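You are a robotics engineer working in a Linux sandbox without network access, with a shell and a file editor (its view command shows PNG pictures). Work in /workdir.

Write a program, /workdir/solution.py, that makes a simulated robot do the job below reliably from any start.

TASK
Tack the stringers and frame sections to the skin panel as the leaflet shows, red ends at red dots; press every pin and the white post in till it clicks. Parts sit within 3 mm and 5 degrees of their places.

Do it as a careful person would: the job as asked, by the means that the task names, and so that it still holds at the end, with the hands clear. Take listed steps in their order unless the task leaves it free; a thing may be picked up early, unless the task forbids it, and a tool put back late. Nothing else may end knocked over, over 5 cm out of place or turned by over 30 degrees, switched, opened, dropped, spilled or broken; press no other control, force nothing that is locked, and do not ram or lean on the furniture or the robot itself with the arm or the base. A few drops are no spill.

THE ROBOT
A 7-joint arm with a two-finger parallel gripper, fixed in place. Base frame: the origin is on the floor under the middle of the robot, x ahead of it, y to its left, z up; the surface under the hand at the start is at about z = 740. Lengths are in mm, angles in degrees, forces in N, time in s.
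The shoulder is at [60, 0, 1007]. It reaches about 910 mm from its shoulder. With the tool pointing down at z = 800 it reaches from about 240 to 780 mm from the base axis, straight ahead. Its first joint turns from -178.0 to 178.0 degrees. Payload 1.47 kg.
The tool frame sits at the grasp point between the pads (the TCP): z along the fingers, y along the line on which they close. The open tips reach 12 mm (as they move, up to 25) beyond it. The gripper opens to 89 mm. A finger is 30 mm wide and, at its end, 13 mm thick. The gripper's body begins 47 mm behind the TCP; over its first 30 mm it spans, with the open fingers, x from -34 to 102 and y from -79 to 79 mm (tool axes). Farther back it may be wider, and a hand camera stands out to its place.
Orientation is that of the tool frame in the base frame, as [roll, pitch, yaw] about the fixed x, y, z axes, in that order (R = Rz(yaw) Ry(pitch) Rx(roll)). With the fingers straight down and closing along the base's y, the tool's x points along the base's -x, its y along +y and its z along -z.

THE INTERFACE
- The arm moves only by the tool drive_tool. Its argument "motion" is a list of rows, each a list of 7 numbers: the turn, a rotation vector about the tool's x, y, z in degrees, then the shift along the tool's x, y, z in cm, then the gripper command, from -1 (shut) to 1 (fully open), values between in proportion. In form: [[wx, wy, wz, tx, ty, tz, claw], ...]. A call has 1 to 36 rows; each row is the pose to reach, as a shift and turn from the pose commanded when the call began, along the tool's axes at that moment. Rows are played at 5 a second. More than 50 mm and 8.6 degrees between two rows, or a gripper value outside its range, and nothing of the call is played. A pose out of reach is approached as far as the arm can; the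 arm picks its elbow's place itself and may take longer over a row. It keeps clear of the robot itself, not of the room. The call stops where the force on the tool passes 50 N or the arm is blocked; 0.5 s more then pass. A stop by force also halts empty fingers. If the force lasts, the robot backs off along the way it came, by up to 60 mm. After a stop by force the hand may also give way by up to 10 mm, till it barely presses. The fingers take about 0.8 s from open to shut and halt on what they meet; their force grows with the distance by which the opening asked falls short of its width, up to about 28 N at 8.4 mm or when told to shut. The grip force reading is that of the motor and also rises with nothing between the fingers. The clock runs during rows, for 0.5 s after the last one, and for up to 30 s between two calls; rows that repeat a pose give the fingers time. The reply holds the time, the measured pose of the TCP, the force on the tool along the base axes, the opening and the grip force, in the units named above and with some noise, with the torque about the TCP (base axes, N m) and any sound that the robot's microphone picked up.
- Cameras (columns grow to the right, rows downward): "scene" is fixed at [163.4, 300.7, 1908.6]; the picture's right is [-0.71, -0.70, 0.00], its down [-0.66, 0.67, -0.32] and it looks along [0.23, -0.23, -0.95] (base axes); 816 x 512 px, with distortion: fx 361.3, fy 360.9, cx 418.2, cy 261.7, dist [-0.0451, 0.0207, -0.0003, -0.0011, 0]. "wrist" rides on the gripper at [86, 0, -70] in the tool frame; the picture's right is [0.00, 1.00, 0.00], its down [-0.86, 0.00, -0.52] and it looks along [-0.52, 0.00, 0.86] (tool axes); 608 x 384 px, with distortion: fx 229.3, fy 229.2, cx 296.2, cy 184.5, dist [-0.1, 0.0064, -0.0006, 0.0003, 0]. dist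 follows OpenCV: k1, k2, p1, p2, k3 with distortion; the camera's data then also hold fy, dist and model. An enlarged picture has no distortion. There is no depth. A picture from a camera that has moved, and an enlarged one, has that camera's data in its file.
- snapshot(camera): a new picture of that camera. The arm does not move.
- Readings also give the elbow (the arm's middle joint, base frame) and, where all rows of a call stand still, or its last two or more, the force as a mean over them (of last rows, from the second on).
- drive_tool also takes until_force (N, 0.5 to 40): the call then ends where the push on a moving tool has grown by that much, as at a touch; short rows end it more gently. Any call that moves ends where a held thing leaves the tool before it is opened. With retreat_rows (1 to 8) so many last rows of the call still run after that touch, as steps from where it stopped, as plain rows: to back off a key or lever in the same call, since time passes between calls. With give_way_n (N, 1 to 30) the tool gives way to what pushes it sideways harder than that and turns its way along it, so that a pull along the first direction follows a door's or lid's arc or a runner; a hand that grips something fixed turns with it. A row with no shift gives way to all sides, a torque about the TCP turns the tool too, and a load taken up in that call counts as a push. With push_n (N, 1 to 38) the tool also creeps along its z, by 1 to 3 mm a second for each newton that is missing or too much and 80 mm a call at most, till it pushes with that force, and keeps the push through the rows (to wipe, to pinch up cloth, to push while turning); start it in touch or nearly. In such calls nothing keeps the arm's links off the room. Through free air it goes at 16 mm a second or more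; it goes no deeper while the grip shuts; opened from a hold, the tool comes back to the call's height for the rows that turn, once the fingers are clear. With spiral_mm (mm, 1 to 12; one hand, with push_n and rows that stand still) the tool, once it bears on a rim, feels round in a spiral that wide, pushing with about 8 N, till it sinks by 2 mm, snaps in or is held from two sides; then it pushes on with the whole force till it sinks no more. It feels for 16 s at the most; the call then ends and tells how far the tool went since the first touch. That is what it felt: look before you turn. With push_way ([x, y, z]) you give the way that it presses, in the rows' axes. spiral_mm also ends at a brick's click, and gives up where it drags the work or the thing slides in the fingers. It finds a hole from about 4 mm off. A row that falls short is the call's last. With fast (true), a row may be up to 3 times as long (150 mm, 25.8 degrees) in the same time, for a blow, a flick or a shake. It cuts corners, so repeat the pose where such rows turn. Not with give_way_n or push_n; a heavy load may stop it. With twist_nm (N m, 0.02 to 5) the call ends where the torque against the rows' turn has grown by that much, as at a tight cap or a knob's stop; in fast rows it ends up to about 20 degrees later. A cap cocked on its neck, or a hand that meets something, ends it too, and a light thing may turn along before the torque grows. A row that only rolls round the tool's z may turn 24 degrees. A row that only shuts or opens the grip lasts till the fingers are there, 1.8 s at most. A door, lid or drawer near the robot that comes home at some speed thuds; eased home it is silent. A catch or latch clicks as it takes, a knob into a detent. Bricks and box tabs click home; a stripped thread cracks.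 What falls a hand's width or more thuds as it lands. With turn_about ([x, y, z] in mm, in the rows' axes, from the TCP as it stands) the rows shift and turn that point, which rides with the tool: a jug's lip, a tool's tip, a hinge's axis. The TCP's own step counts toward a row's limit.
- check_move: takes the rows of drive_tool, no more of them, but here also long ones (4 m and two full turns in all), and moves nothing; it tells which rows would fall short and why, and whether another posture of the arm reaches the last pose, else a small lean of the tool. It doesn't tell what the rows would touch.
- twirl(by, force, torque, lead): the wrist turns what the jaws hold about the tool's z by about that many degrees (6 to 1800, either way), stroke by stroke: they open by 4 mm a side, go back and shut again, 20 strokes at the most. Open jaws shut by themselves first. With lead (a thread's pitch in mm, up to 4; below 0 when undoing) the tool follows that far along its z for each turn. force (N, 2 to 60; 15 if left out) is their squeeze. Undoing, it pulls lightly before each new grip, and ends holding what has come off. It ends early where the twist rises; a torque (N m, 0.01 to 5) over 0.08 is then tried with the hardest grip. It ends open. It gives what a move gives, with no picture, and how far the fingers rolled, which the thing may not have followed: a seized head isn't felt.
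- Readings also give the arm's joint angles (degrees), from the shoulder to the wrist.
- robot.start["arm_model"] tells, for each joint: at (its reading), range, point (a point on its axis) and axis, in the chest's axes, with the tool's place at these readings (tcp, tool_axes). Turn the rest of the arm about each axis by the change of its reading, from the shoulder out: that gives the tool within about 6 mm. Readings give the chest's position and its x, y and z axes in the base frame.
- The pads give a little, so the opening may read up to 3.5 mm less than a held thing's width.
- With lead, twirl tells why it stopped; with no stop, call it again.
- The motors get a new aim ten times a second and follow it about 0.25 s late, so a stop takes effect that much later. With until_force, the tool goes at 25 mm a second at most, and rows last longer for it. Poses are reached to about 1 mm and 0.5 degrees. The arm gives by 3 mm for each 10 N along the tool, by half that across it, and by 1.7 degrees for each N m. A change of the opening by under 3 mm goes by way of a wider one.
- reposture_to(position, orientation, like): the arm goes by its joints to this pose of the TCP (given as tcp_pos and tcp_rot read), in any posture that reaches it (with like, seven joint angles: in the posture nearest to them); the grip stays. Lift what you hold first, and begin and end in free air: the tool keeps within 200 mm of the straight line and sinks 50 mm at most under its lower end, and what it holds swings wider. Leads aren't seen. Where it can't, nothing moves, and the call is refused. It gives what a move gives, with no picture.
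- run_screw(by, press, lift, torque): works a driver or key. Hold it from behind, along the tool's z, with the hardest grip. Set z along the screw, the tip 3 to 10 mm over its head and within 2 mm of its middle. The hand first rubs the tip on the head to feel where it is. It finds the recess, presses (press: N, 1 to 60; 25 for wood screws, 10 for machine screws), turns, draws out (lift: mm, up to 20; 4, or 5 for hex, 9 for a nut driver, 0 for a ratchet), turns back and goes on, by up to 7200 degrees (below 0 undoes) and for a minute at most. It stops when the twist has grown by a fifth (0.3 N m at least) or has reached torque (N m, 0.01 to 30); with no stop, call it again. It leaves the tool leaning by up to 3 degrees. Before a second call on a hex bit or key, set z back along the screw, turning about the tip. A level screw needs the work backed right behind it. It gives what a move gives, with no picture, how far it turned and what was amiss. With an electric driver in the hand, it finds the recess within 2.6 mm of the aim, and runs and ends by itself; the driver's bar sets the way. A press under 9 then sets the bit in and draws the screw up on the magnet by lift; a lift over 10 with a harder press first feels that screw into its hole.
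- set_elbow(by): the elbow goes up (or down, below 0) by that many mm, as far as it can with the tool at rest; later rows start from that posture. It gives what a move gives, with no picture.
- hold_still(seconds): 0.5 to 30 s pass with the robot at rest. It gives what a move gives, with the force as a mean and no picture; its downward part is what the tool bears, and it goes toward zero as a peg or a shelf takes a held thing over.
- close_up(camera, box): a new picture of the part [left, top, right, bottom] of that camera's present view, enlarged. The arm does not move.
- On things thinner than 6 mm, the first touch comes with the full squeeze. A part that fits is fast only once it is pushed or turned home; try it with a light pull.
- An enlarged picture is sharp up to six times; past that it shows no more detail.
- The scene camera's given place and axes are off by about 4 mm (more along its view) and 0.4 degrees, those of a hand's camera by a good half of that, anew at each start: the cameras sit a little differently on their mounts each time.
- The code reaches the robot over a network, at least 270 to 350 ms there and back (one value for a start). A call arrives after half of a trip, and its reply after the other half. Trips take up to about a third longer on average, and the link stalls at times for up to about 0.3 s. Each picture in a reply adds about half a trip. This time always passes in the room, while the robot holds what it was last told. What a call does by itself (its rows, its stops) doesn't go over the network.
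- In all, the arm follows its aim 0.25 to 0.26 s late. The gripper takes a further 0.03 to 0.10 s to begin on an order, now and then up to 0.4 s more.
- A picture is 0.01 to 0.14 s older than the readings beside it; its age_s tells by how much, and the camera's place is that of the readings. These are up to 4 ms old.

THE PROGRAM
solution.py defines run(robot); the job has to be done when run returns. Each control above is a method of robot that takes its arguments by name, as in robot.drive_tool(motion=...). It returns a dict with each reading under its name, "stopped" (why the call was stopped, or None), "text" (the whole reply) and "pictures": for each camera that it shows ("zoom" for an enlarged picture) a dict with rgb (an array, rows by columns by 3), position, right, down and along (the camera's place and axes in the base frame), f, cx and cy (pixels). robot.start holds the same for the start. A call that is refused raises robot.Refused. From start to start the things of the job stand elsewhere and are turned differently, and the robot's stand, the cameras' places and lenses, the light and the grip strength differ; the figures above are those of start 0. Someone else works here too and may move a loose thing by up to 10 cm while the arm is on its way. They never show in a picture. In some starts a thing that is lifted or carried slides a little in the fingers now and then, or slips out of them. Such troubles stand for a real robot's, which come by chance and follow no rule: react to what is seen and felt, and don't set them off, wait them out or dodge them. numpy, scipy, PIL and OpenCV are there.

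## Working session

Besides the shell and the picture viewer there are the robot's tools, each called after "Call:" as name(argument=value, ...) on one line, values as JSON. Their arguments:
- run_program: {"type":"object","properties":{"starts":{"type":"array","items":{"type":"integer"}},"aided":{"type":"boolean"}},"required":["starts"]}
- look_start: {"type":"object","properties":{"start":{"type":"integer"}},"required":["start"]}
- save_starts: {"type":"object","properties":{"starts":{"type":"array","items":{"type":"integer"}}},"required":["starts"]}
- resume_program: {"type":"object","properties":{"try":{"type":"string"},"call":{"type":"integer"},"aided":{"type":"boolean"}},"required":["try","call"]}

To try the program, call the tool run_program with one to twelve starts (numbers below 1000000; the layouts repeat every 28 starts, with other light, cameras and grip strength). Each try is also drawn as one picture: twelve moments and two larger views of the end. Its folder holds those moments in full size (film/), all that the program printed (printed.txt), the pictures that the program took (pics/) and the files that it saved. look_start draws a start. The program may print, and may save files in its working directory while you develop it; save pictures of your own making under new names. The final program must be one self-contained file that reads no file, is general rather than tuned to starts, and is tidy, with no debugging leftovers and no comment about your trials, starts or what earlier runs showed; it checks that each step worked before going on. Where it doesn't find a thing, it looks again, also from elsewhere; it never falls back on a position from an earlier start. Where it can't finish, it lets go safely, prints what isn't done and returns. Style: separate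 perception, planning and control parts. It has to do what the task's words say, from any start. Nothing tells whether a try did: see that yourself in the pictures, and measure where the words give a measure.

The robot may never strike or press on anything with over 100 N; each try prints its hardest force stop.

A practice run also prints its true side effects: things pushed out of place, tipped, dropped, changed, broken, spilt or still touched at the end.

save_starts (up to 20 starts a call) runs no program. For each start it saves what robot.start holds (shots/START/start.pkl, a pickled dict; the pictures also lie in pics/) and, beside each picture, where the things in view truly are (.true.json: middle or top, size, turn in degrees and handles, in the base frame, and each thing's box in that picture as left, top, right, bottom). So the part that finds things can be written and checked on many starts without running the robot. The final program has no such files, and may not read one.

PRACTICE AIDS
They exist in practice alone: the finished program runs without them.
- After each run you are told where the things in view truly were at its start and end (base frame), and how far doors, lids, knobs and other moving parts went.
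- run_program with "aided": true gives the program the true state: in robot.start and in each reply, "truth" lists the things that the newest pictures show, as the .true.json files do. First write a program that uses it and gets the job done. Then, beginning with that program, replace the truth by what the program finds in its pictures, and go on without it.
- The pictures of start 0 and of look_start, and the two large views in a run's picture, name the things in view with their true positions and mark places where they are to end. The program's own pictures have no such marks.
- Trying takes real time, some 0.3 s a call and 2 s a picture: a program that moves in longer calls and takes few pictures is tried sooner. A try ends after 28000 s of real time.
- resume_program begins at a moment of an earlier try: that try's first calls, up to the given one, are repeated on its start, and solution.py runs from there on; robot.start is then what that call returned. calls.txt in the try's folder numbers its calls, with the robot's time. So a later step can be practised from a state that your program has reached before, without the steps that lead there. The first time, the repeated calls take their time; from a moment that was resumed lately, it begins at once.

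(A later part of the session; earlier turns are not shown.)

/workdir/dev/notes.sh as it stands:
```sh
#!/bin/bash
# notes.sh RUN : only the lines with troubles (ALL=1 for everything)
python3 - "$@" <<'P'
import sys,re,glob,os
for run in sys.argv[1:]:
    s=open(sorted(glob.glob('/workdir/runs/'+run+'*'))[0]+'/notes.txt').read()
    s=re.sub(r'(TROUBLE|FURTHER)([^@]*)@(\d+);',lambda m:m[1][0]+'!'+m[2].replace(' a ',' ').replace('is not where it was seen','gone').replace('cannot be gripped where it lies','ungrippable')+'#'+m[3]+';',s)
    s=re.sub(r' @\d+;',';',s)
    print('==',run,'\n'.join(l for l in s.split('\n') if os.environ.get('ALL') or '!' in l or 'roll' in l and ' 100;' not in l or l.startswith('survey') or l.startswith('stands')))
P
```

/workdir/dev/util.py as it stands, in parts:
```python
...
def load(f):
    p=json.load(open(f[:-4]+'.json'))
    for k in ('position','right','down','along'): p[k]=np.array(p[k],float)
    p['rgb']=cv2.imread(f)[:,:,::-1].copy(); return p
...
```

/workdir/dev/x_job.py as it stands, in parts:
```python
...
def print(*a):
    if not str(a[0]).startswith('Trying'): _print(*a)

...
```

Call:
run_program(starts=[113,114,115,116,117,118,120,122], aided=true)

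```text
start 113: the program ran to its end; ended at 3357 s after 1856 calls; force stops 0; side effects: none; picture: runs/056_start113/film.png
truly, at the start (base frame, mm): stringer middle [486.0, 273.0, 751.0], turned 0.0 degrees; frame section middle [511.0, -203.0, 760.0], turned -90.0 degrees; stringer middle [486.0, 338.0, 751.0], turned 0.0 degrees; frame section middle [512.0, -275.0, 760.0], turned -90.0 degrees; gold tack pin middle [602.0, 447.0, 746.0], turned -161.0 degrees; gold tack pin middle [302.0, 229.0, 746.0], turned -29.0 degrees; gold tack pin middle [451.0, 513.0, 746.0], turned -52.0 degrees; gold tack pin middle [567.0, 515.0, 746.0], turned -81.0 degrees; gold tack pin middle [386.0, 446.0, 746.0], turned 94.0 degrees; gold tack pin middle [746.0, 377.0, 746.0], turned -67.0 degrees; black tack pin middle [567.0, -424.0, 746.0], turned 84.0 degrees; black tack pin middle [725.0, -393.0, 746.0], turned 39.0 degrees; black tack pin middle [366.0, -260.0, 746.0], turned 88.0 degrees; black tack pin middle [435.0, -445.0, 746.0], turned 62.0 degrees; black tack pin middle [729.0, -313.0, 746.0], turned 88.0 degrees; black tack pin middle [648.0, -160.0, 746.0], turned -154.0 degrees
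truly, at the end (base frame, mm): stringer middle [530.0, 33.0, 773.0], turned -90.0 degrees; frame section middle [477.0, 107.0, 782.0], turned -90.0 degrees; stringer middle [431.0, 33.0, 773.0], turned -90.0 degrees; frame section middle [476.0, -23.0, 782.0], turned -90.0 degrees; gold tack pin middle [426.0, -87.0, 775.0], turned -145.0 degrees; gold tack pin middle [426.0, 153.0, 775.0], turned 55.0 degrees; gold tack pin middle [526.0, -87.0, 775.0], turned 145.0 degrees; gold tack pin middle [526.0, 153.0, 775.0], turned 68.0 degrees; gold tack pin middle [426.0, 34.0, 775.0], turned 72.0 degrees; gold tack pin middle [526.0, 33.0, 775.0], turned 71.0 degrees; black tack pin middle [404.0, 12.0, 769.0], turned 75.0 degrees; black tack pin middle [564.0, 98.0, 775.0], turned -106.0 degrees; black tack pin middle [564.0, -32.0, 775.0], turned 15.0 degrees; black tack pin middle [388.0, 98.0, 775.0], turned -164.0 degrees; black tack pin middle [476.0, 98.0, 775.0], turned 23.0 degrees; black tack pin middle [476.0, -32.0, 775.0], turned -116.0 degrees
All parts are set.
troubles 23
wall 3651 cpu 242 refused 0

start 114: the program ran to its end; ended at 2536 s after 1516 calls; force stops 0; side effects: none; picture: runs/056_start114/film.png
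truly, at the start (base frame, mm): stringer middle [592.0, 167.0, 751.0], turned 0.0 degrees; frame section middle [617.0, -309.0, 760.0], turned -90.0 degrees; stringer middle [592.0, 232.0, 751.0], turned 0.0 degrees; frame section middle [617.0, -381.0, 760.0], turned -90.0 degrees; gold tack pin middle [810.0, 330.0, 746.0], turned 8.0 degrees; gold tack pin middle [410.0, 294.0, 746.0], turned 83.0 degrees; gold tack pin middle [433.0, 386.0, 746.0], turned -163.0 degrees; gold tack pin middle [403.0, 100.0, 746.0], turned 167.0 degrees; gold tack pin middle [533.0, 393.0, 746.0], turned -92.0 degrees; gold tack pin middle [736.0, 108.0, 746.0], turned 82.0 degrees; black tack pin middle [724.0, -542.0, 746.0], turned 123.0 degrees; black tack pin middle [420.0, -398.0, 746.0], turned -1.0 degrees; black tack pin middle [504.0, -355.0, 746.0], turned 83.0 degrees; black tack pin middle [401.0, -313.0, 746.0], turned 170.0 degrees; black tack pin middle [498.0, -288.0, 746.0], turned -87.0 degrees; black tack pin middle [528.0, -503.0, 746.0], turned 20.0 degrees
truly, at the end (base frame, mm): stringer middle [636.0, -73.0, 773.0], turned -90.0 degrees; frame section middle [583.0, 1.0, 782.0], turned -90.0 degrees; stringer middle [537.0, -73.0, 773.0], turned -90.0 degrees; frame section middle [582.0, -129.0, 782.0], turned -90.0 degrees; gold tack pin middle [532.0, -193.0, 775.0], turned 79.0 degrees; gold tack pin middle [632.0, -73.0, 775.0], turned 108.0 degrees; gold tack pin middle [632.0, 47.0, 775.0], turned 69.0 degrees; gold tack pin middle [632.0, -193.0, 775.0], turned -55.0 degrees; gold tack pin middle [532.0, 47.0, 775.0], turned -131.0 degrees; gold tack pin middle [532.0, -73.0, 775.0], turned 92.0 degrees; black tack pin middle [494.0, -138.0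, 775.0], turned -27.0 degrees; black tack pin middle [494.0, -8.0, 775.0], turned -24.0 degrees; black tack pin middle [670.0, -138.0, 775.0], turned 155.0 degrees; black tack pin middle [670.0, -8.0, 775.0], turned 127.0 degrees; black tack pin middle [582.0, -8.0, 775.0], turned -175.0 degrees; black tack pin middle [582.0, -138.0, 775.0], turned -53.0 degrees
All parts are set.
troubles 13
wall 2895 cpu 154 refused 0

start 115: the program ran to its end; ended at 2246 s after 1282 calls; force stops 0; side effects: none; picture: runs/056_start115/film.png
truly, at the start (base frame, mm): stringer middle [451.0, 308.0, 751.0], turned 0.0 degrees; frame section middle [476.0, -167.0, 760.0], turned -90.0 degrees; stringer middle [451.0, 373.0, 751.0], turned 0.0 degrees; frame section middle [476.0, -239.0, 760.0], turned -90.0 degrees; gold tack pin middle [670.0, 337.0, 746.0], turned -104.0 degrees; gold tack pin middle [329.0, 549.0, 746.0], turned -29.0 degrees; gold tack pin middle [663.0, 432.0, 746.0], turned 17.0 degrees; gold tack pin middle [270.0, 432.0, 746.0], turned -169.0 degrees; gold tack pin middle [503.0, 556.0, 746.0], turned 87.0 degrees; gold tack pin middle [619.0, 456.0, 746.0], turned -41.0 degrees; black tack pin middle [295.0, -137.0, 746.0], turned 163.0 degrees; black tack pin middle [383.0, -412.0, 746.0], turned 149.0 degrees; black tack pin middle [262.0, -218.0, 746.0], turned -68.0 degrees; black tack pin middle [305.0, -281.0, 746.0], turned 148.0 degrees; black tack pin middle [317.0, -389.0, 746.0], turned 85.0 degrees; black tack pin middle [677.0, -320.0, 746.0], turned -39.0 degrees
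truly, at the end (base frame, mm): stringer middle [495.0, 68.0, 773.0], turned -90.0 degrees; frame section middle [441.0, 142.0, 782.0], turned -90.0 degrees; stringer middle [395.0, 68.0, 773.0], turned -90.0 degrees; frame section middle [441.0, 12.0, 782.0], turned -90.0 degrees; gold tack pin middle [491.0, 69.0, 775.0], turned -135.0 degrees; gold tack pin middle [391.0, 189.0, 775.0], turned 72.0 degrees; gold tack pin middle [391.0, -51.0, 775.0], turned 144.0 degrees; gold tack pin middle [491.0, 189.0, 775.0], turned 86.0 degrees; gold tack pin middle [391.0, 69.0, 775.0], turned 95.0 degrees; gold tack pin middle [491.0, -51.0, 775.0], turned 111.0 degrees; black tack pin middle [353.0, 4.0, 775.0], turned -161.0 degrees; black tack pin middle [441.0, 4.0, 775.0], turned -20.0 degrees; black tack pin middle [529.0, 4.0, 775.0], turned 75.0 degrees; black tack pin middle [353.0, 133.0, 775.0], turned 29.0 degrees; black tack pin middle [529.0, 134.0, 775.0], turned -172.0 degrees; black tack pin middle [441.0, 134.0, 775.0], turned 179.0 degrees
All parts are set.
troubles 9
wall 2423 cpu 98 refused 1

start 116: the program ran to its end; ended at 802 s after 489 calls; force stops 0; side effects: skin gold2 on the floor; picture: runs/056_start116/film.png
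truly, at the start (base frame, mm): stringer middle [451.0, 167.0, 751.0], turned 0.0 degrees; frame section middle [476.0, -309.0, 760.0], turned -90.0 degrees; stringer middle [451.0, 232.0, 751.0], turned 0.0 degrees; frame section middle [476.0, -381.0, 760.0], turned -90.0 degrees; gold tack pin middle [310.0, 410.0, 746.0], turned 110.0 degrees; gold tack pin middle [535.0, 378.0, 746.0], turned -157.0 degrees; gold tack pin middle [289.0, 283.0, 746.0], turned 178.0 degrees; gold tack pin middle [281.0, 103.0, 746.0], turned 58.0 degrees; gold tack pin middle [655.0, 112.0, 746.0], turned -126.0 degrees; gold tack pin middle [371.0, 400.0, 746.0], turned 150.0 degrees; black tack pin middle [286.0, -269.0, 746.0], turned 22.0 degrees; black tack pin middle [671.0, -376.0, 746.0], turned -5.0 degrees; black tack pin middle [298.0, -441.0, 746.0], turned -136.0 degrees; black tack pin middle [564.0, -504.0, 746.0], turned 6.0 degrees; black tack pin middle [291.0, -566.0, 746.0], turned 33.0 degrees; black tack pin middle [592.0, -545.0, 746.0], turned -127.0 degrees
truly, at the end (base frame, mm): stringer middle [495.0, -73.0, 773.0], turned -90.0 degrees; frame section middle [476.0, -309.0, 760.0], turned -90.0 degrees; stringer middle [395.0, -73.0, 773.0], turned -90.0 degrees; frame section middle [476.0, -381.0, 760.0], turned -90.0 degrees; gold tack pin middle [491.0, -73.0, 775.0], turned 123.0 degrees; gold tack pin middle [491.0, 47.0, 775.0], turned 71.0 degrees; gold tack pin middle [299.0, 226.0, 6.0], turned -3.0 degrees; gold tack pin middle [391.0, 47.0, 775.0], turned 4.0 degrees; gold tack pin middle [491.0, -193.0, 775.0], turned 75.0 degrees; black tack pin middle [286.0, -269.0, 746.0], turned 22.0 degrees; black tack pin middle [671.0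, -376.0, 746.0], turned -5.0 degrees; black tack pin middle [298.0, -441.0, 746.0], turned -136.0 degrees; black tack pin middle [564.0, -504.0, 746.0], turned 6.0 degrees; black tack pin middle [291.0, -566.0, 746.0], turned 33.0 degrees; black tack pin middle [592.0, -545.0, 746.0], turned -127.0 degrees; white cable post middle [366.0, -520.0, 749.0], turned -21.0 degrees
Stopped: gave up
Not done: 2 x gold pin, 2 x frame section, 6 x black pin, 1 x white post
troubles 2
wall 997 cpu 30 refused 4

start 117: the program ran to its end; ended at 2478 s after 1433 calls; force stops 0; side effects: none; picture: runs/056_start117/film.png
truly, at the start (base frame, mm): stringer middle [486.0, 343.0, 751.0], turned 0.0 degrees; frame section middle [511.0, -132.0, 760.0], turned -90.0 degrees; stringer middle [486.0, 408.0, 751.0], turned 0.0 degrees; frame section middle [511.0, -204.0, 760.0], turned -90.0 degrees; gold tack pin middle [338.0, 531.0, 746.0], turned -130.0 degrees; gold tack pin middle [300.0, 199.0, 746.0], turned -28.0 degrees; gold tack pin middle [307.0, 424.0, 746.0], turned -33.0 degrees; gold tack pin middle [389.0, 608.0, 746.0], turned -79.0 degrees; gold tack pin middle [569.0, 535.0, 746.0], turned 134.0 degrees; gold tack pin middle [446.0, 600.0, 746.0], turned 121.0 degrees; black tack pin middle [464.0, -357.0, 746.0], turned -52.0 degrees; black tack pin middle [288.0, -46.0, 746.0], turned -173.0 degrees; black tack pin middle [572.0, -327.0, 746.0], turned 48.0 degrees; black tack pin middle [706.0, -303.0, 746.0], turned 145.0 degrees; black tack pin middle [651.0, -168.0, 746.0], turned 94.0 degrees; black tack pin middle [695.0, -231.0, 746.0], turned -99.0 degrees
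truly, at the end (base frame, mm): stringer middle [531.0, 104.0, 773.0], turned -90.0 degrees; frame section middle [477.0, 178.0, 782.0], turned -90.0 degrees; stringer middle [431.0, 104.0, 773.0], turned -90.0 degrees; frame section middle [476.0, 48.0, 782.0], turned -90.0 degrees; gold tack pin middle [526.0, 224.0, 775.0], turned 70.0 degrees; gold tack pin middle [426.0, -16.0, 775.0], turned 105.0 degrees; gold tack pin middle [526.0, -16.0, 775.0], turned 25.0 degrees; gold tack pin middle [526.0, 104.0, 775.0], turned -155.0 degrees; gold tack pin middle [426.0, 224.0, 775.0], turned 143.0 degrees; gold tack pin middle [426.0, 104.0, 775.0], turned 76.0 degrees; black tack pin middle [564.0, 169.0, 775.0], turned -46.0 degrees; black tack pin middle [388.0, 169.0, 775.0], turned -149.0 degrees; black tack pin middle [388.0, 39.0, 775.0], turned -4.0 degrees; black tack pin middle [476.0, 39.0, 775.0], turned -65.0 degrees; black tack pin middle [564.0, 39.0, 775.0], turned -139.0 degrees; black tack pin middle [476.0, 169.0, 775.0], turned -155.0 degrees
All parts are set.
troubles 12
wall 2828 cpu 137 refused 0

start 118: the program ran to its end; ended at 2281 s after 1311 calls; force stops 0; side effects: none; picture: runs/056_start118/film.png
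truly, at the start (base frame, mm): stringer middle [251.0, 487.0, 751.0], turned 45.0 degrees; frame section middle [605.0, 168.0, 760.0], turned -45.0 degrees; stringer middle [205.0, 533.0, 751.0], turned 45.0 degrees; frame section middle [656.0, 117.0, 760.0], turned -45.0 degrees; gold tack pin middle [46.0, 537.0, 746.0], turned 172.0 degrees; gold tack pin middle [195.0, 772.0, 746.0], turned 180.0 degrees; gold tack pin middle [279.0, 749.0, 746.0], turned -143.0 degrees; gold tack pin middle [156.0, 597.0, 768.0], turned -45.0 degrees; gold tack pin middle [16.0, 620.0, 746.0], turned 58.0 degrees; gold tack pin middle [190.0, 335.0, 746.0], turned -147.0 degrees; black tack pin middle [427.0, 86.0, 746.0], turned -140.0 degrees; black tack pin middle [913.0, 161.0, 746.0], turned -108.0 degrees; black tack pin middle [657.0, -106.0, 746.0], turned -156.0 degrees; black tack pin middle [324.0, 146.0, 746.0], turned -101.0 degrees; black tack pin middle [728.0, -69.0, 746.0], turned 79.0 degrees; black tack pin middle [710.0, 299.0, 746.0], turned -88.0 degrees
truly, at the end (base frame, mm): stringer middle [452.0, 349.0, 773.0], turned -45.0 degrees; frame section middle [361.0, 362.0, 782.0], turned -45.0 degrees; stringer middle [381.0, 278.0, 773.0], turned -45.0 degrees; frame section middle [453.0, 271.0, 782.0], turned -45.0 degrees; gold tack pin middle [378.0, 275.0, 775.0], turned 174.0 degrees; gold tack pin middle [533.0, 261.0, 775.0], turned 164.0 degrees; gold tack pin middle [293.0, 360.0, 775.0], turned 105.0 degrees; gold tack pin middle [364.0, 430.0, 775.0], turned 160.0 degrees; gold tack pin middle [449.0, 346.0, 775.0], turned 156.0 degrees; gold tack pin middle [463.0, 190.0, 775.0], turned 119.0 degrees; black tack pin middle [397.0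, 202.0, 775.0], turned 170.0 degrees; black tack pin middle [367.0, 356.0, 775.0], turned 110.0 degrees; black tack pin middle [430.0, 419.0, 775.0], turned 176.0 degrees; black tack pin middle [459.0, 264.0, 775.0], turned 11.0 degrees; black tack pin middle [521.0, 326.0, 775.0], turned -149.0 degrees; black tack pin middle [305.0, 294.0, 775.0], turned -64.0 degrees
All parts are set.
troubles 8
wall 2483 cpu 107 refused 0

start 120: the program ran to its end; ended at 2337 s after 1352 calls; force stops 0; side effects: none; picture: runs/056_start120/film.png
truly, at the start (base frame, mm): stringer middle [486.0, 131.0, 751.0], turned 0.0 degrees; frame section middle [511.0, -344.0, 760.0], turned -90.0 degrees; stringer middle [486.0, 196.0, 751.0], turned 0.0 degrees; frame section middle [511.0, -416.0, 760.0], turned -90.0 degrees; gold tack pin middle [315.0, 289.0, 746.0], turned 140.0 degrees; gold tack pin middle [290.0, 247.0, 746.0], turned 28.0 degrees; gold tack pin middle [401.0, 329.0, 746.0], turned -49.0 degrees; gold tack pin middle [632.0, 275.0, 746.0], turned -64.0 degrees; gold tack pin middle [367.0, 358.0, 746.0], turned -90.0 degrees; gold tack pin middle [332.0, 341.0, 746.0], turned 52.0 degrees; black tack pin middle [682.0, -504.0, 746.0], turned -19.0 degrees; black tack pin middle [733.0, -411.0, 746.0], turned 149.0 degrees; black tack pin middle [306.0, -510.0, 746.0], turned 130.0 degrees; black tack pin middle [379.0, -607.0, 746.0], turned 162.0 degrees; black tack pin middle [345.0, -460.0, 746.0], turned -110.0 degrees; black tack pin middle [487.0, -591.0, 746.0], turned 94.0 degrees
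truly, at the end (base frame, mm): stringer middle [531.0, -108.0, 773.0], turned -90.0 degrees; frame section middle [477.0, -34.0, 782.0], turned -90.0 degrees; stringer middle [431.0, -108.0, 773.0], turned -90.0 degrees; frame section middle [477.0, -164.0, 782.0], turned -90.0 degrees; gold tack pin middle [526.0, -228.0, 775.0], turned 109.0 degrees; gold tack pin middle [526.0, -109.0, 775.0], turned -91.0 degrees; gold tack pin middle [426.0, -108.0, 775.0], turned 125.0 degrees; gold tack pin middle [426.0, 12.0, 775.0], turned 45.0 degrees; gold tack pin middle [426.0, -228.0, 775.0], turned 175.0 degrees; gold tack pin middle [526.0, 12.0, 775.0], turned 68.0 degrees; black tack pin middle [476.0, -173.0, 775.0], turned 65.0 degrees; black tack pin middle [388.0, -173.0, 775.0], turned 21.0 degrees; black tack pin middle [388.0, -43.0, 775.0], turned -84.0 degrees; black tack pin middle [564.0, -43.0, 775.0], turned -135.0 degrees; black tack pin middle [476.0, -43.0, 775.0], turned -91.0 degrees; black tack pin middle [564.0, -173.0, 775.0], turned 138.0 degrees
All parts are set.
troubles 11
wall 2665 cpu 106 refused 0

start 122: the program ran to its end; ended at 3063 s after 1726 calls; force stops 0; side effects: none; picture: runs/056_start122/film.png
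truly, at the start (base frame, mm): stringer middle [251.0, 487.0, 751.0], turned 45.0 degrees; frame section middle [605.0, 168.0, 760.0], turned -45.0 degrees; stringer middle [205.0, 533.0, 751.0], turned 45.0 degrees; frame section middle [656.0, 117.0, 760.0], turned -45.0 degrees; gold tack pin middle [-53.0, 559.0, 746.0], turned -97.0 degrees; gold tack pin middle [316.0, 704.0, 746.0], turned 110.0 degrees; gold tack pin middle [46.0, 615.0, 746.0], turned -43.0 degrees; gold tack pin middle [54.0, 450.0, 746.0], turned -37.0 degrees; gold tack pin middle [306.0, 764.0, 746.0], turned -129.0 degrees; gold tack pin middle [174.0, 773.0, 746.0], turned 59.0 degrees; black tack pin middle [670.0, -106.0, 746.0], turned -105.0 degrees; black tack pin middle [474.0, 36.0, 746.0], turned 115.0 degrees; black tack pin middle [742.0, 248.0, 746.0], turned -99.0 degrees; black tack pin middle [469.0, -11.0, 746.0], turned 17.0 degrees; black tack pin middle [810.0, 299.0, 746.0], turned -145.0 degrees; black tack pin middle [654.0, 298.0, 746.0], turned -147.0 degrees
truly, at the end (base frame, mm): stringer middle [452.0, 349.0, 773.0], turned -45.0 degrees; frame section middle [361.0, 363.0, 782.0], turned -45.0 degrees; stringer middle [381.0, 278.0, 773.0], turned -45.0 degrees; frame section middle [453.0, 270.0, 782.0], turned -45.0 degrees; gold tack pin middle [533.0, 261.0, 775.0], turned 111.0 degrees; gold tack pin middle [293.0, 360.0, 775.0], turned 101.0 degrees; gold tack pin middle [364.0, 431.0, 775.0], turned 70.0 degrees; gold tack pin middle [449.0, 346.0, 775.0], turned 154.0 degrees; gold tack pin middle [378.0, 275.0, 775.0], turned -141.0 degrees; gold tack pin middle [463.0, 190.0, 775.0], turned 134.0 degrees; black tack pin middle [521.0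, 327.0, 775.0], turned -120.0 degrees; black tack pin middle [492.0, 302.0, 782.0], turned -137.0 degrees; black tack pin middle [305.0, 294.0, 775.0], turned 111.0 degrees; black tack pin middle [367.0, 356.0, 775.0], turned 110.0 degrees; black tack pin middle [459.0, 264.0, 775.0], turned -83.0 degrees; black tack pin middle [429.0, 419.0, 775.0], turned -150.0 degrees
All parts are set.
troubles 14
wall 3633 cpu 362 refused 0
```

```bash
cd /workdir; dev/notes.sh 056_start116; ALL=1 dev/notes.sh 056_start116 | tail -12; ALL=1 dev/notes.sh 056_start113 | grep -n -B30 -A3 'GAVE UP' | cut -c1-260
```

```text
== 056_start116 survey s2 g6 f2 b6 w1; 
CHAOS gold  -84 128 112; T! gold pin has left the fingers #160; 
survey s0 g4 f2 b6 w1; 
CHAOS gold  -70 -98 112; T! gold pin has left the fingers #266; 
survey s0 g2 f2 b5 w1; 
survey s0 g0 f2 b6 w1; 
survey s0 g0 f2 b7 w1; 
gold  -130 483 -16 88 D 0.2 1.1 26; grip 14.7; m 0.0 -0.9 52 60; in 5.2 3.5 1.2; m 0.1 -1.5 52 22; press -0.0 snap; 
gold  -151 356 -16 87 D 0.2 2.0 19; grip 14.2; 
CHAOS gold  -70 -98 112; T! gold pin has left the fingers #266; 
survey s0 g2 f2 b5 w1; 
gold  -69 473 -16 91 S 0.0 0.1 26; grip 14.6; 
gold  -79 474 -16 91 D 0.3 1.1 26; grip 14.0; m 0.7 -0.9 54 78; in 6.3 3.5 0.1; m 0.5 -0.4 50 36; press 0.1 snap; 
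gold  -156 181 -16 90 S 0.2 1.3 26; grip 11.8; 
gold  62 279 -16 89 D 0.3 1.3 26; grip 13.8; m 0.3 -1.3 49 86; in 6.4 6.0 0.6; m 0.4 -0.4 51 34; press 0.1 snap; 
survey s0 g0 f2 b6 w1; 
survey s0 g0 f2 b7 w1; 
GAVE UP;

59-black 39 -190 -16 60 X; shove False 62 -11.1 -4.6; 50.3 0.4; 50.3 0.4 -0.1 -0.4; 
60-black 28 -196 -16 66 S 1.9 0.7 62; grip 50.3; 
61-black 20 -264 -16 79 D 0.3 1.1 26; grip 13.6; 
62-CHAOS black -66 -34 112; T! black pin has left the fingers #1366; 
63-  err 1.8 tilt 53 49; 
64-black -58 -17 15 49 X; shove True 0 -4.9 32.1; 0.1 2.8; 0.1 -0.1 0.9 -0.1; 
65-  err 1.1 tilt 53 51; 
66-black -59 -14 15 50 X; shove True 0 -16.5 13.5; 0.1 3.3; 0.1 -0.4 -0.3 -0.2; 
67-  err 3.1 tilt 53 32; 
68-black -60 -15 19 37 X; shove True 0 -2.0 14.2; T! black pin was not gripped #1442; 
69-  err 2.8 tilt 53 46; 
70-black -57 -13 16 51 X; shove True 36 -7.1 5.2; T! black pin was not gripped #1471; 
71-survey s0 g0 f0 b1 w1; 
72-  err 12.0 tilt 53 139; 
73-black -49 -14 22 49 X; shove True 36 8.3 1.6; T! no free way to the next place #1524; 
74-survey s0 g0 f0 b1 w1; 
75-  err 24.5 tilt 53 141; 
76-black -40 -15 31 37 S 6.7 0.9 26; grip 0.1; T! black pin was not gripped #1585; 
77-  err 17.5 tilt 53 174; 
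78-black -46 -14 27 33 S 6.7 1.2 26; grip 0.0; T! black pin was not gripped #1617; 
79-  err 11.6 tilt 55 136; 
80-black -53 -17 21 47 X; shove True 0 -14.0 12.3; 0.0 2.6; 0.0 -0.2 0.0 -0.2; 
81-  err 1.8 tilt 55 52; 
82-black -61 -20 14 45 X; shove True 0 -9.9 2.7; 0.0 4.1; 0.0 0.5 0.1 -0.2; 
83-  err 0.8 tilt 55 52; 
84-black -62 -19 14 46 X; shove True 0 53.5 29.6; 0.0 3.6; 0.0 -0.4 0.2 0.1; 
85-  err 61.0 tilt 0 87; T! black pin gone #1710; 
86-  err 0.9 tilt 81 87; 
87-black -71 -21 6 56 X; shove True 0 -40.4 9.2; 0.0 1.9; 0.0 0.2 -0.5 0.1; 
88-  err 24.1 tilt 81 177; T! black pin gone #1754; 
89:GAVE UP; 
90-white -157 -344 -13 68 S 0.0 0.1 30; grip 17.9; 
91-white 0 -280 -13 69 D 0.3 0.6 30; grip 17.3; 
92-CHAOS white -74 -50 112; T! white post has left the fingers #1804; 
```

```bash
cd /workdir; ALL=1 dev/notes.sh 056_start122 | grep -n -B36 -A3 'GAVE UP' | cut -c1-260
```

```text
46-  err 3.7 tilt 28 24; 
47-black 12 71 24 62 X; shove True 0 13.5 -3.7; 0.3 2.5; 0.3 1.0 -0.9 -0.7; 
48-  err 0.6 tilt 88 92; 
49-black 23 64 9 61 X; shove True 0 8.4 -15.6; 0.3 2.3; 0.3 -0.6 0.2 0.2; 
50-  err 1.1 tilt 88 89; 
51-black 25 61 8 66 X; shove True 0 11.4 -45.3; 0.3 2.4; 0.3 0.0 -0.1 0.0; 
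52-  err 1.2 tilt 80 83; 
53-black 32 47 6 61 S 2.2 1.4 19; grip 11.3; 
54-black 1 260 -16 78 D 0.3 0.8 26; grip 14.0; m 0.5 -1.6 43 69; in 5.9 3.5 0.3; m 0.5 -2.0 37 26; press -0.8 snap; 
55-black -151 -238 -16 72 S 0.9 0.2 26; grip 12.2; 
56-black -42 -258 -16 80 D 0.3 1.9 26; grip 13.7; 
57-CHAOS black 46 -89 112; T! black pin has left the fingers #1138; 
58-  err 26.8 tilt 39 142; 
59-black 66 -54 41 45 X; shove False 26 -8.0 -0.0; 0.0 -0.9; 0.0 -0.7 -0.5 -0.7; 
60-  err 27.8 tilt 39 148; 
61-black 66 -54 42 44 X; shove True 0 8.2 1.1; T! black pin was not gripped #1189; 
62-  err 1.7 tilt 39 37; 
63-black 50 -61 18 58 X; T! black pin ungrippable #1208; 
64-black 273 -289 -16 77 S 1.9 0.2 62; grip 50.1; 
65-black -39 -257 -16 81 D 0.3 1.3 26; grip 14.2; m 0.3 -1.2 48 86; in 5.1 3.5 -0.3; m 0.3 -1.2 45 28; press -0.9 snap; 
66-  err 4.7 tilt 40 40; 
67-black 49 -57 21 60 X; shove True 0 -8.3 1.6; 0.0 1.9; 0.0 -0.5 0.0 0.9; 
68-  err 0.9 tilt 40 39; 
69-black 51 -61 21 51 X; T! black pin ungrippable #1311; 
70-  err 3.6 tilt 40 35; 
71-black 50 -58 18 60 X; shove True 0 -8.6 2.1; 0.0 2.6; 0.0 -0.6 0.3 0.7; 
72-  err 27.0 tilt 40 143; 
73-black 66 -52 41 42 S 1.2 0.8 26; grip 0.1; T! black pin was not gripped #1365; 
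74-survey s0 g0 f0 b1 w1; 
75-  err 1.2 tilt 40 37; 
76-black 51 -60 19 54 X; shove True 0 -9.8 3.3; 0.2 1.5; 0.2 3.2 1.1 5.1; 
77-  err 1.0 tilt 41 38; 
78-black 51 -61 20 55 X; shove True 0 -0.7 -12.7; T! black pin was not gripped #1447; 
79-survey s0 g0 f0 b1 w1; 
80-  err 19.7 tilt 40 139; 
81-black 61 -55 35 53 X; shove True 0 -2.2 -33.6; T! black pin was not gripped #1505; 
82:GAVE UP; 
83-white -122 -198 -13 60 S 1.5 0.9 54; grip 39.9; 
84-white -40 -263 -13 77 D 0.3 1.8 30; grip 17.5; 
85-CHAOS white 82 33 111; T! white post has left the fingers #1557; 
```

```bash
cd /workdir; cat dev/show.py; cat dev/util.py; python3 - <<'P'
import json
for run,rng in (('056_start113',(1366,1442)),('056_start122',(1138,1210))):
    L=json.load(open(f'runs/{run}/log.json'))
    print(run,[(i,p['n'],p['tag']) for i,p in enumerate(L['pics']) if rng[0]<=p['n']<=rng[1]])
P
ls runs/056_start113/pics | wc -l; ls runs/056_start113/pics | tail -3
```

```text
import sys; sys.path.insert(0,'dev')
from lib import *; from util import *
# show.py RUN COLS SCALE n...  : pictures with the call numbers nearest (<=) to n, things drawn
KINDS={k.name:k for k in ORDER}
def things(v): return [Thing(KINDS[t[0]],Pose(t[1],t[2]),t[4] if len(t)>4 else 1,t[3]) for t in v.meta.get('things',[])]
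def drawn(v,T):
    im=v.rgb.astype(np.uint8)[...,::-1].copy()
    for t in T:
        for s in t.solids:
            c=s.corners()
            if (v.camera.local(c)[:,2]>20).all(): cv2.polylines(im,[np.round(cv2.convexHull(v.project(c).astype(np.float32))*8).astype(np.int32)],True,(255,0,0) if t.placed else (255,0,255),1,cv2.LINE_AA,3)
    return im
if __name__=='__main__':
    V,P,L=views(sys.argv[1]); cols=int(sys.argv[2]); sc=float(sys.argv[3]); ims=[]
    for a in sys.argv[4:]:
        lo,hi=(list(map(int,a.rstrip('r').split('-')))*2)[:2]
        for v in [v for v in V if lo<=v.n<=hi] or [[v for v in V if v.n<=hi][-1]]:
            im=drawn(v,[] if a.endswith('r') else things(v)); im=cv2.resize(im,(int(608*sc),int(384*sc)),interpolation=cv2.INTER_AREA); cv2.putText(im,str(v.n),(3,14),0,.5,(0,255,255),1); ims.append(im)
    cv2.imwrite('pics/a.png',stack([stack(ims[i:i+cols],True) for i in range(0,len(ims),cols)]))
import json,cv2,numpy as np,glob,pickle
def load(f):
    p=json.load(open(f[:-4]+'.json'))
    for k in ('position','right','down','along'): p[k]=np.array(p[k],float)
    p['rgb']=cv2.imread(f)[:,:,::-1].copy(); return p
def pics(run):
    d=sorted(glob.glob('/workdir/runs/'+run+'*'))[-1]
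    return {f.split('/')[-1][:-4]:load(f) for f in sorted(glob.glob(d+'/pics/*.png'))}
from scipy.spatial.transform import Rotation as Rot
def cam(p,x=None):
    R=np.array([p['right'],p['down'],p['along']]).T; U,_,V=np.linalg.svd(R); R=U@V
    if x is None: return p['position'],R
    return p['position']+R@x[:3],R@Rot.from_rotvec(x[3:6]).as_matrix()
def proj(p,X,x=None):
    c,R=cam(p,x); w=(np.asarray(X,float)-c)@R; a=w[...,0]/w[...,2]; b=w[...,1]/w[...,2]
    k=p.get('dist',[0,0]); r2=a*a+b*b; d=1+k[0]*r2+k[1]*r2*r2
    return np.stack([p['cx']-.25+p['f']*a*d,p['cy']-.25+p['f']*b*d],-1)
def plane(p,o,ea,eb,ra,rb,s,x=None,grid=10):
    A,B=np.meshgrid(np.arange(ra[0],ra[1],1/s),np.arange(rb[0],rb[1],1/s))
    X=np.array(o)+A[...,None]*np.array(ea)+B[...,None]*np.array(eb); uv=proj(p,X,x).astype(np.float32)
    im=cv2.remap(p['rgb'],uv[...,0],uv[...,1],cv2.INTER_CUBIC)[:,:,::-1].copy()
    if grid:
        for a in range(int(np.ceil(ra[0]/grid))*grid,int(ra[1]),grid):
            u=int(round((a-ra[0])*s)); im[::4,min(u,im.shape[1]-1)]=(255,0,0); cv2.putText(im,str(a),(u+1,10),0,.33,(255,0,255),1)
        for b in range(int(np.ceil(rb[0]/grid))*grid,int(rb[1]),grid):
            v=int(round((b-rb[0])*s)); im[min(v,im.shape[0]-1),::4]=(255,0,0); cv2.putText(im,str(b),(1,v-1),0,.33,(255,0,255),1)
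    return im
def stack(ims,h=False):
    if h: H=max(i.shape[0] for i in ims); return np.hstack([cv2.copyMakeBorder(i,0,H-i.shape[0],0,4,0) for i in ims])
    W=max(i.shape[1] for i in ims); return np.vstack([cv2.copyMakeBorder(i,0,4,0,W-i.shape[1],0) for i in ims])
def true_panel(s):
    from lib import Pose,rot_z
    T=json.load(open(f'/workdir/shots/{s}/pics/000_scene.true.json'))['things']+json.load(open(f'/workdir/shots/{s}/pics/000_wrist.true.json'))['things']
    fr=[t for t in T if t['name']=='frame section']
    a=np.radians(round((fr[0]['yaw']+90)/45)*45); R=rot_z(a)
    c=max((np.array(t['centre']) for t in fr),key=lambda c:c@R[:,1])
    return Pose(np.r_[(c+R@[-35.3,236,0])[:2],762.4],R)
def views(run):
    """list of (tag, View) of a logged run, panel, log"""
    from lib import Pose,View
    d=sorted(glob.glob('/workdir/runs/'+run+'*'))[0]; L=json.load(open(d+'/log.json'))
    C=Pose(*L['corr']) if 'corr' in L else None; out=[]
    fs=sorted(glob.glob(d+'/pics/*zoom.png'),key=lambda f:int(f.split('/')[-1].split('_')[0]))
    for f,m in zip(fs,[p for p in L['pics'] if p['tag']!='truth']):
        T=Pose(m['pos'],Rot.from_euler('xyz',m['rot'],degrees=True).as_matrix()); v=View(dict(load(f),position=T(L.get('mount',[85.66,0,-70.25]))),C,T,m['gap']); v.tag=m['tag']; v.file=f; v.n=m['n']; v.meta=m; out.append(v)
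    return out,(Pose(*L['panel']) if 'panel' in L else None),L
def true_pin(t):
    from lib import pose_along,heading,DEG,GOLD,BLACK,POST,UP
    k=GOLD if 'gold' in t['name'] else BLACK if 'black' in t['name'] else POST
    tl=t['tilt']*DEG
    return k,pose_along(np.array(t['centre'])+[0,0,.2],heading(np.float64((t['yaw']+90)*DEG))*np.sin(tl)-UP*np.cos(tl))
056_start113 [(286, 1367, 'truth'), (287, 1370, ''), (288, 1372, ''), (289, 1376, 'case'), (290, 1379, 'case'), (291, 1382, 'case'), (292, 1385, 'case'), (293, 1386, 'truth'), (294, 1399, 'case'), (295, 1403, 'case'), (296, 1406, 'case'), (297, 1409, 'case'), (298, 1410, 'truth'), (299, 1423, 'case'), (300, 1427, 'case'), (301, 1430, 'case'), (302, 1433, 'case'), (303, 1434, 'truth')]
056_start122 [(225, 1139, 'truth'), (226, 1142, ''), (227, 1144, ''), (228, 1147, 'case'), (229, 1150, 'case'), (230, 1153, 'case'), (231, 1156, 'case'), (232, 1157, 'truth'), (233, 1170, 'case'), (234, 1173, 'case'), (235, 1177, 'case'), (236, 1180, 'case'), (237, 1181, 'truth'), (238, 1190, 'truth'), (239, 1193, ''), (240, 1195, ''), (241, 1198, 'case'), (242, 1201, 'case'), (243, 1204, 'case'), (244, 1207, 'case'), (245, 1208, 'truth'), (246, 1209, 'truth')]
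836
994_zoom.png
997_zoom.json
997_zoom.png
```

```bash
cd /workdir; cat src/00_head.py src/10_drawing.py
```

```text
"""Tack two stringers and two frame sections to the skin panel, then set the white post.

Parts of this file: geometry, the drawing of the workpiece and its bench, perception,
planning, control, and the job itself. Lengths are in mm, angles in radians unless a
name or a docstring says degrees, forces in N.
"""
import copy
import functools
import itertools
from dataclasses import dataclass

import cv2
import numpy as np
from scipy.optimize import least_squares
from scipy.spatial.transform import Rotation


class Trouble(Exception):
    """A step did not work; the caller may look again and retry."""


# ======================================================================================
# Geometry
# ======================================================================================

UP = np.array([0.0, 0.0, 1.0])
DEG = np.pi / 180


def unit(v):
    v = np.asarray(v, float)
    return v / (np.linalg.norm(v, axis=-1, keepdims=True) + 1e-12)


def heading(angle):
    """Level unit vectors at these bearings."""
    return np.stack([np.cos(angle), np.sin(angle), np.zeros_like(angle, float)], -1)


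def bearing(v):
    return np.arctan2(v[1], v[0])


def wrap(angle):
    return (angle + np.pi) % (2 * np.pi) - np.pi


def angle_between(a, b):
    return np.arccos(np.clip(np.dot(unit(a), unit(b)), -1, 1))


def rot_x(angle):
    return turn(np.asarray(angle, float)[..., None] * [1, 0, 0])


def rot_y(angle):
    a = np.asarray(angle, float)
    c, s, o, i = np.cos(a), np.sin(a), np.zeros_like(a), np.ones_like(a)
    return np.stack([c, o, s, o, i, o, -s, o, c], -1).reshape(a.shape + (3, 3))


def rot_z(angle):
    a = np.asarray(angle, float)
    c, s, o, i = np.cos(a), np.sin(a), np.zeros_like(a), np.ones_like(a)
    return np.stack([c, -s, o, s, c, o, o, o, i], -1).reshape(a.shape + (3, 3))


def turn(rotvec):
    return Rotation.from_rotvec(rotvec).as_matrix()


def turn_between(a, b):
    """The least turn that takes direction a to direction b."""
    axis = np.cross(a, b)
    return turn(unit(axis) * np.arctan2(np.linalg.norm(axis), np.dot(a, b)))


def attitude(facing, tilt=0.0):
    """Tool axes with the fingers down and the camera toward a bearing, then raised by tilt."""
    return rot_z(facing) @ rot_y(-tilt) @ np.diag([1.0, -1.0, -1.0])


class Pose:
    """A place p and axes R (columns). Calling it maps local points to the parent frame."""

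    def __init__(self, p=(0, 0, 0), R=None):
        self.p = np.array(p, float)
        self.R = np.eye(3) if R is None else np.array(R, float)

    def __call__(self, points):
        return np.asarray(points, float) @ self.R.T + self.p

    def __matmul__(self, other):
        return Pose(self(other.p), self.R @ other.R)

    def local(self, points):
        return (np.asarray(points, float) - self.p) @ self.R

    def inverse(self):
        return Pose(-self.p @ self.R, self.R.T)

    def shifted(self, by):
        return Pose(self.p + by, self.R)

    def raised(self, by):
        return self.shifted(UP * by)

    def nudged(self, step):
        """Shifted by step[:3] and turned by step[3:], both along its own axes."""
        return self @ Pose(step[:3], turn(step[3:6]))

    def offset(self, other):
        """Shift and rotation vector from this pose to another, along its own axes."""
        return self.local(other.p), Rotation.from_matrix(self.R.T @ other.R).as_rotvec()

    def aligned(self, other):
        """Moved to another pose's place and x axis, without rolling about that axis."""
        return Pose(other.p, turn_between(self.axis, other.axis) @ self.R)

    @property
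    def axis(self):
        return self.R[:, 0]

    @property
    def roll(self):
        return np.arctan2(self.R[2, 1], self.R[2, 2])


def pose_along(p, axis):
    """A pose with its x along axis and its y level."""
    x = unit(axis)
    y = unit(np.cross(UP, x)) if abs(x[2]) < 0.9999 else np.array([0.0, 1.0, 0.0])
    y = unit(y - x * (x @ y))
    return Pose(p, np.column_stack([x, y, np.cross(x, y)]))


@dataclass
class Solid:
    """A box, or a cylinder along its x, by its middle and half sizes."""
    pose: Pose
    half: np.ndarray
    round: bool = False

    def at(self, pose):
        return Solid(pose @ self.pose, self.half, self.round)

    def corners(self):
        """Points whose convex hull is the solid."""
        if self.round:
            a = np.arange(12) * np.pi / 6
            shape = [(x, y, z) for x in (-1, 1) for y, z in zip(np.cos(a), np.sin(a))]
        else:
            shape = list(itertools.product((-1, 1), repeat=3))
        return self.pose(np.array(shape) * self.half)

    def surface(self, step=12.0):
        """Points on the faces of the box round it."""
        return self.pose(shell(*[(-half, half) for half in self.half], step))


def box(x, y, z):
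    """A box from its spans."""
    spans = np.array([x, y, z], float)
    return Solid(Pose(spans.mean(1)), np.ptp(spans, axis=1) / 2)


def rod(x, radius):
    return Solid(Pose([np.mean(x), 0, 0]), np.array([np.ptp(x) / 2, radius, radius]), True)


def shell(x, y, z, step):
    """Points on the faces of a box given by its spans."""
    axes = [np.linspace(a, b, int(np.ceil(abs(b - a) / step)) + 1) for a, b in (x, y, z)]
    grid = np.stack(np.meshgrid(*axes, indexing="ij"), -1)
    inner = np.zeros(grid.shape[:3], bool)
    inner[1:-1, 1:-1, 1:-1] = True
    return grid[~inner]


# ======================================================================================
# The drawing: parts, panel and bench
# ======================================================================================
# Panel frame: origin in the middle of the skin, x toward the leaflet, y to the left.

@dataclass(eq=False)
class PinKind:
    """A turned part. Its x runs from the head to the point; outline lists (x, radius)."""
    name: str
    outline: list
    shoulder: float
    solids: list
    holes: list
    seat: float
    droop: float
    rack_holes: list

    @property
    def head(self):
        return self.outline[0][0]

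    @property
    def point(self):
        return self.outline[-1][0]

    @property
    def radius(self):
        return max(r for _, r in self.outline)

    @property
    def shank(self):
        return self.point - self.shoulder

    @property
    def balance(self):
        return (self.head + self.shoulder) / 2

    def beads(self):
        """Rows of (x, radius): balls along its axis that fill it but for its sharp edges."""
        thick = np.linspace(self.head + 4, self.shoulder - 4, 8)
        stations = np.r_[thick, np.linspace(self.shoulder + 3, self.point - 2, 3)]
        radii = np.interp(stations, *np.array(self.outline).T)
        radii[:8] = np.minimum(self.radius - 1, np.minimum(thick - self.head, self.shoulder - thick) + 1)
        return np.c_[stations, radii]

    def hull(self):
        """Points all over its thick part."""
        stations = np.linspace(self.head + 0.5, self.shoulder - 0.5, 11)
        return np.array([(s, r * np.cos(a), r * np.sin(a)) for a in np.arange(12) * np.pi / 6
                         for s, r in zip(stations, np.interp(stations, *np.array(self.outline).T))])

    @property
    def places(self):
        return [Pose([x, y, self.seat + self.shoulder], rot_y(np.pi / 2)) for x, y in self.holes]

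    @property
    def rack_places(self):
        return [Pose([x, y, RACK_Z + self.shoulder], rot_y(np.pi / 2)) for x, y in self.rack_holes]

    def lying(self, spot, direction):
        """Its middle and axis at rest on a level surface, where its point droops a little."""
        height = self.radius + (self.head + 8) * self.droop
        return spot + height * UP, unit(unit(direction * [1, 1, 0]) - self.droop * UP)


@dataclass(eq=False)
class BarKind:
    """A Z-section. Its x runs along its holes, away from the red end; y is toward the web.

    Besides upright it can rest on its side, or like a roof, at the given rolls about its x.
    At its stations the fingers find the whole section.
    """
    name: str
    half_length: float
    height: float
    flange: float
    edge: float
    web: tuple
    lip: float
    feet: list
    holes: list
    places: list
    stations: tuple
    side_roll: float
    roof_roll: float

    def solids(self):
        along = (-self.half_length, self.half_length)
        return ([box(foot, (self.edge, self.web[1]), (0, self.flange)) for foot in self.feet]
                + [box(foot, self.web, (0, self.height)) for foot in self.feet]
                + [box(along, self.web, (ARCH_HEIGHT, self.height))] * (len(self.feet) > 1)
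                + [box(along, (self.web[0], self.lip), (self.height - 3, self.height))])

    def hull(self):
        """Points all over it."""
        return np.vstack([solid.surface() for solid in self.solids])

    @property
    def section(self):
        """The corners of its cross-section, from the flange's edge round to its top."""
        return np.array([(0, self.edge, 0), (0, self.web[1], 0), (0, self.lip, self.height - 2),
                         (0, self.lip, self.height), (0, self.web[0], self.height),
                         (0, self.edge, self.flange)], float)

    @property
    def slices(self):
        """(stations, corners) of the full section, and of what is left of it over the arches."""
        full = np.concatenate([np.linspace(a + 16, b - 10, int(b - a) // 22) for a, b in self.feet])
        arches = [(a[1] + b[0]) / 2 + s for a, b in zip(self.feet, self.feet[1:]) for s in (-5, 5)]
        rail = np.vstack([self.section[2:5], [(0, y, ARCH_HEIGHT) for y in self.web]])
        return [(full, self.section)] + [(np.array(arches), rail)] * bool(arches)

    @property
    def spine(self):
        """The y midway between the two faces that the fingers grip."""
        return (self.web[0] + self.lip) / 2

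    @property
    def cap(self):
        """The middle of the top of the red end."""
        return np.array([7 - self.half_length, self.spine, self.height])


def tack_pin(name, shank, holes, seat):
    outline = [(-25, 6.5), (-24.5, 7), (-21, 7), (-20, 6), (7, 6), (11, 4.5),
               (11, shank), (20.5, shank), (25, 0.5)]
    solids = [rod((-25, -21), 7), rod((-21, 11), 6), rod((11, 25), shank)]
    rack_holes = [(x, y) for y in (385, -385) for x in range(-105, 106, 42)]
    return PinKind(name, outline, 11, solids, holes, seat, 0.048, rack_holes)


STRINGER = BarKind("stringer", 160, 22, 2, -8.5, (9, 12), 18.7, [(-160, 160)],
                   [(-150, 3.2), (-120, 2.6), (0, 2.6), (120, 2.6), (150, 3.2)],
                   [Pose([x, 0, 0], rot_z(-np.pi / 2)) for x in (50, -50)],
                   (0, 20, -20, 40, -40), -73 * DEG, 133 * DEG)
FRAME = BarKind("frame section", 115, 40, 2.5, -11, (19, 22), 29,
                [(-115, -64), (-26.5, 36.5), (73, 115)],
                [(-108, 3.3), (-88, 3.4), (0, 3.4), (88, 3.4), (108, 3.3)],
                [Pose([0, y, 0]) for y in (65, -65)], (5, -10, 20), -79 * DEG, 129 * DEG)
ARCH_HEIGHT = 26
GOLD = tack_pin("gold pin", 2.0, [(x, y) for x in (50, -50) for y in (120, 0, -120)],
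                STRINGER.flange)
BLACK = tack_pin("black pin", 2.8, [(x, y) for y in (65, -65) for x in (88, 0, -88)],
                 FRAME.flange)
POST = PinKind("white post",
               [(-21, 8.5), (-20.5, 9), (-18, 9), (-15.5, 6.5), (3.5, 6.5), (5.5, 9), (9, 9),
                (9, 2.9), (17, 2.9), (21, 1)],
               9, [rod((-21, -17), 9), rod((-17, 5), 6.5), rod((5, 9), 9), rod((9, 21), 2.9)],
               [(0, 130)], 0.0, 0.0, [(-135, -270)])
PIN_KINDS = (GOLD, BLACK, POST)
ORDER = (STRINGER, GOLD, FRAME, BLACK, POST)

SKIN_HOLES = np.array([(x, y, 0) for kind in PIN_KINDS for x, y in kind.holes], float)
RED_DOTS = np.array([(50, 165, 0), (-50, 165, 0), (-121, 65, 0), (-121, -65, 0)], float)
DOWELS = [place([kind.holes[end][0], 0, 0])
          for kind in (STRINGER, FRAME) for place in kind.places for end in (0, -1)]
SKIN_HALF = (125, 175)
BENCH_Z, RACK_Z = -22.0, -4.0
BENCH_X, BENCH_Y = (-200, 470), (-650, 650)
NOMINAL_BENCH_HEIGHT = 740.0

PANEL_BASE = box((-131, 131), (-181, 181), (BENCH_Z, 0))
RACKS = [box((-125, 125), (y - 18, y + 18), (BENCH_Z, RACK_Z)) for y in (385, -385)] + [
    box((-151, -119), (-286, -254), (BENCH_Z, RACK_Z))]
LEAFLET_HALF_WIDTH = 210
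LEAFLET_SLOPE = Pose(R=rot_y(35 * DEG))
LEAFLET = box((-3, 300), (-214, 214), (-2, 335)).at(LEAFLET_SLOPE)
EASEL = [solid.at(LEAFLET.pose.inverse()) for solid in (
    box((-3, 8), (-213, 213), (-2, 335)).at(LEAFLET_SLOPE),
    box((-3, 300), (-165, 165), (-2, 335)).at(LEAFLET_SLOPE),
    box((0, 203), (-212, 212), (0, 2)))]
LEAFLET_ZONE = box((0, 320), (-320, 320), (0, 350)).at(Pose([225, 0, BENCH_Z]) @ LEAFLET_SLOPE)
SURROUNDINGS = [
    box((325, 460), (-585, -445), (BENCH_Z, BENCH_Z + 40)),
    box((335, 460), (410, 560), (BENCH_Z, BENCH_Z + 60)),
    box((480, 900), (-2000, 2000), (BENCH_Z, 1500)),
    box((-200, 480), (720, 1500), (BENCH_Z, 80)),
    box((-200, 480), (-1500, -720), (BENCH_Z, 80))]


ROUGH_SCORE = 0.3


@dataclass(eq=False)
class Thing:
    """A part somewhere on the bench; its score tells how well its pose fits the pictures."""
    kind: object
    pose: Pose
    score: float = 1.0
    placed: bool = False

    @property
    def solids(self):
        return [solid.at(self.pose) for solid in self.kind.solids]

    @property
    def corners(self):
        return np.vstack([solid.corners() for solid in self.solids])

    @property
    def upright(self):
        """Whether a bar is known to stand flat on its flange."""
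        return self.score > ROUGH_SCORE and self.pose.R[2, 2] > 1 - 1e-9
```

```bash
cd /workdir; python3 dev/show.py 056_start113 2 0.8 1376r 1379r 1382r 1385r; cp pics/a.png pics/b.png; python3 dev/show.py 056_start122 2 0.8 1198r 1201r 1204r 1207r; python3 -c "
import cv2,numpy as np
a=cv2.imread('pics/b.png');b=cv2.imread('pics/a.png');cv2.imwrite('pics/a.png',np.vstack([a,b]))"
```

```text
(no output)
```

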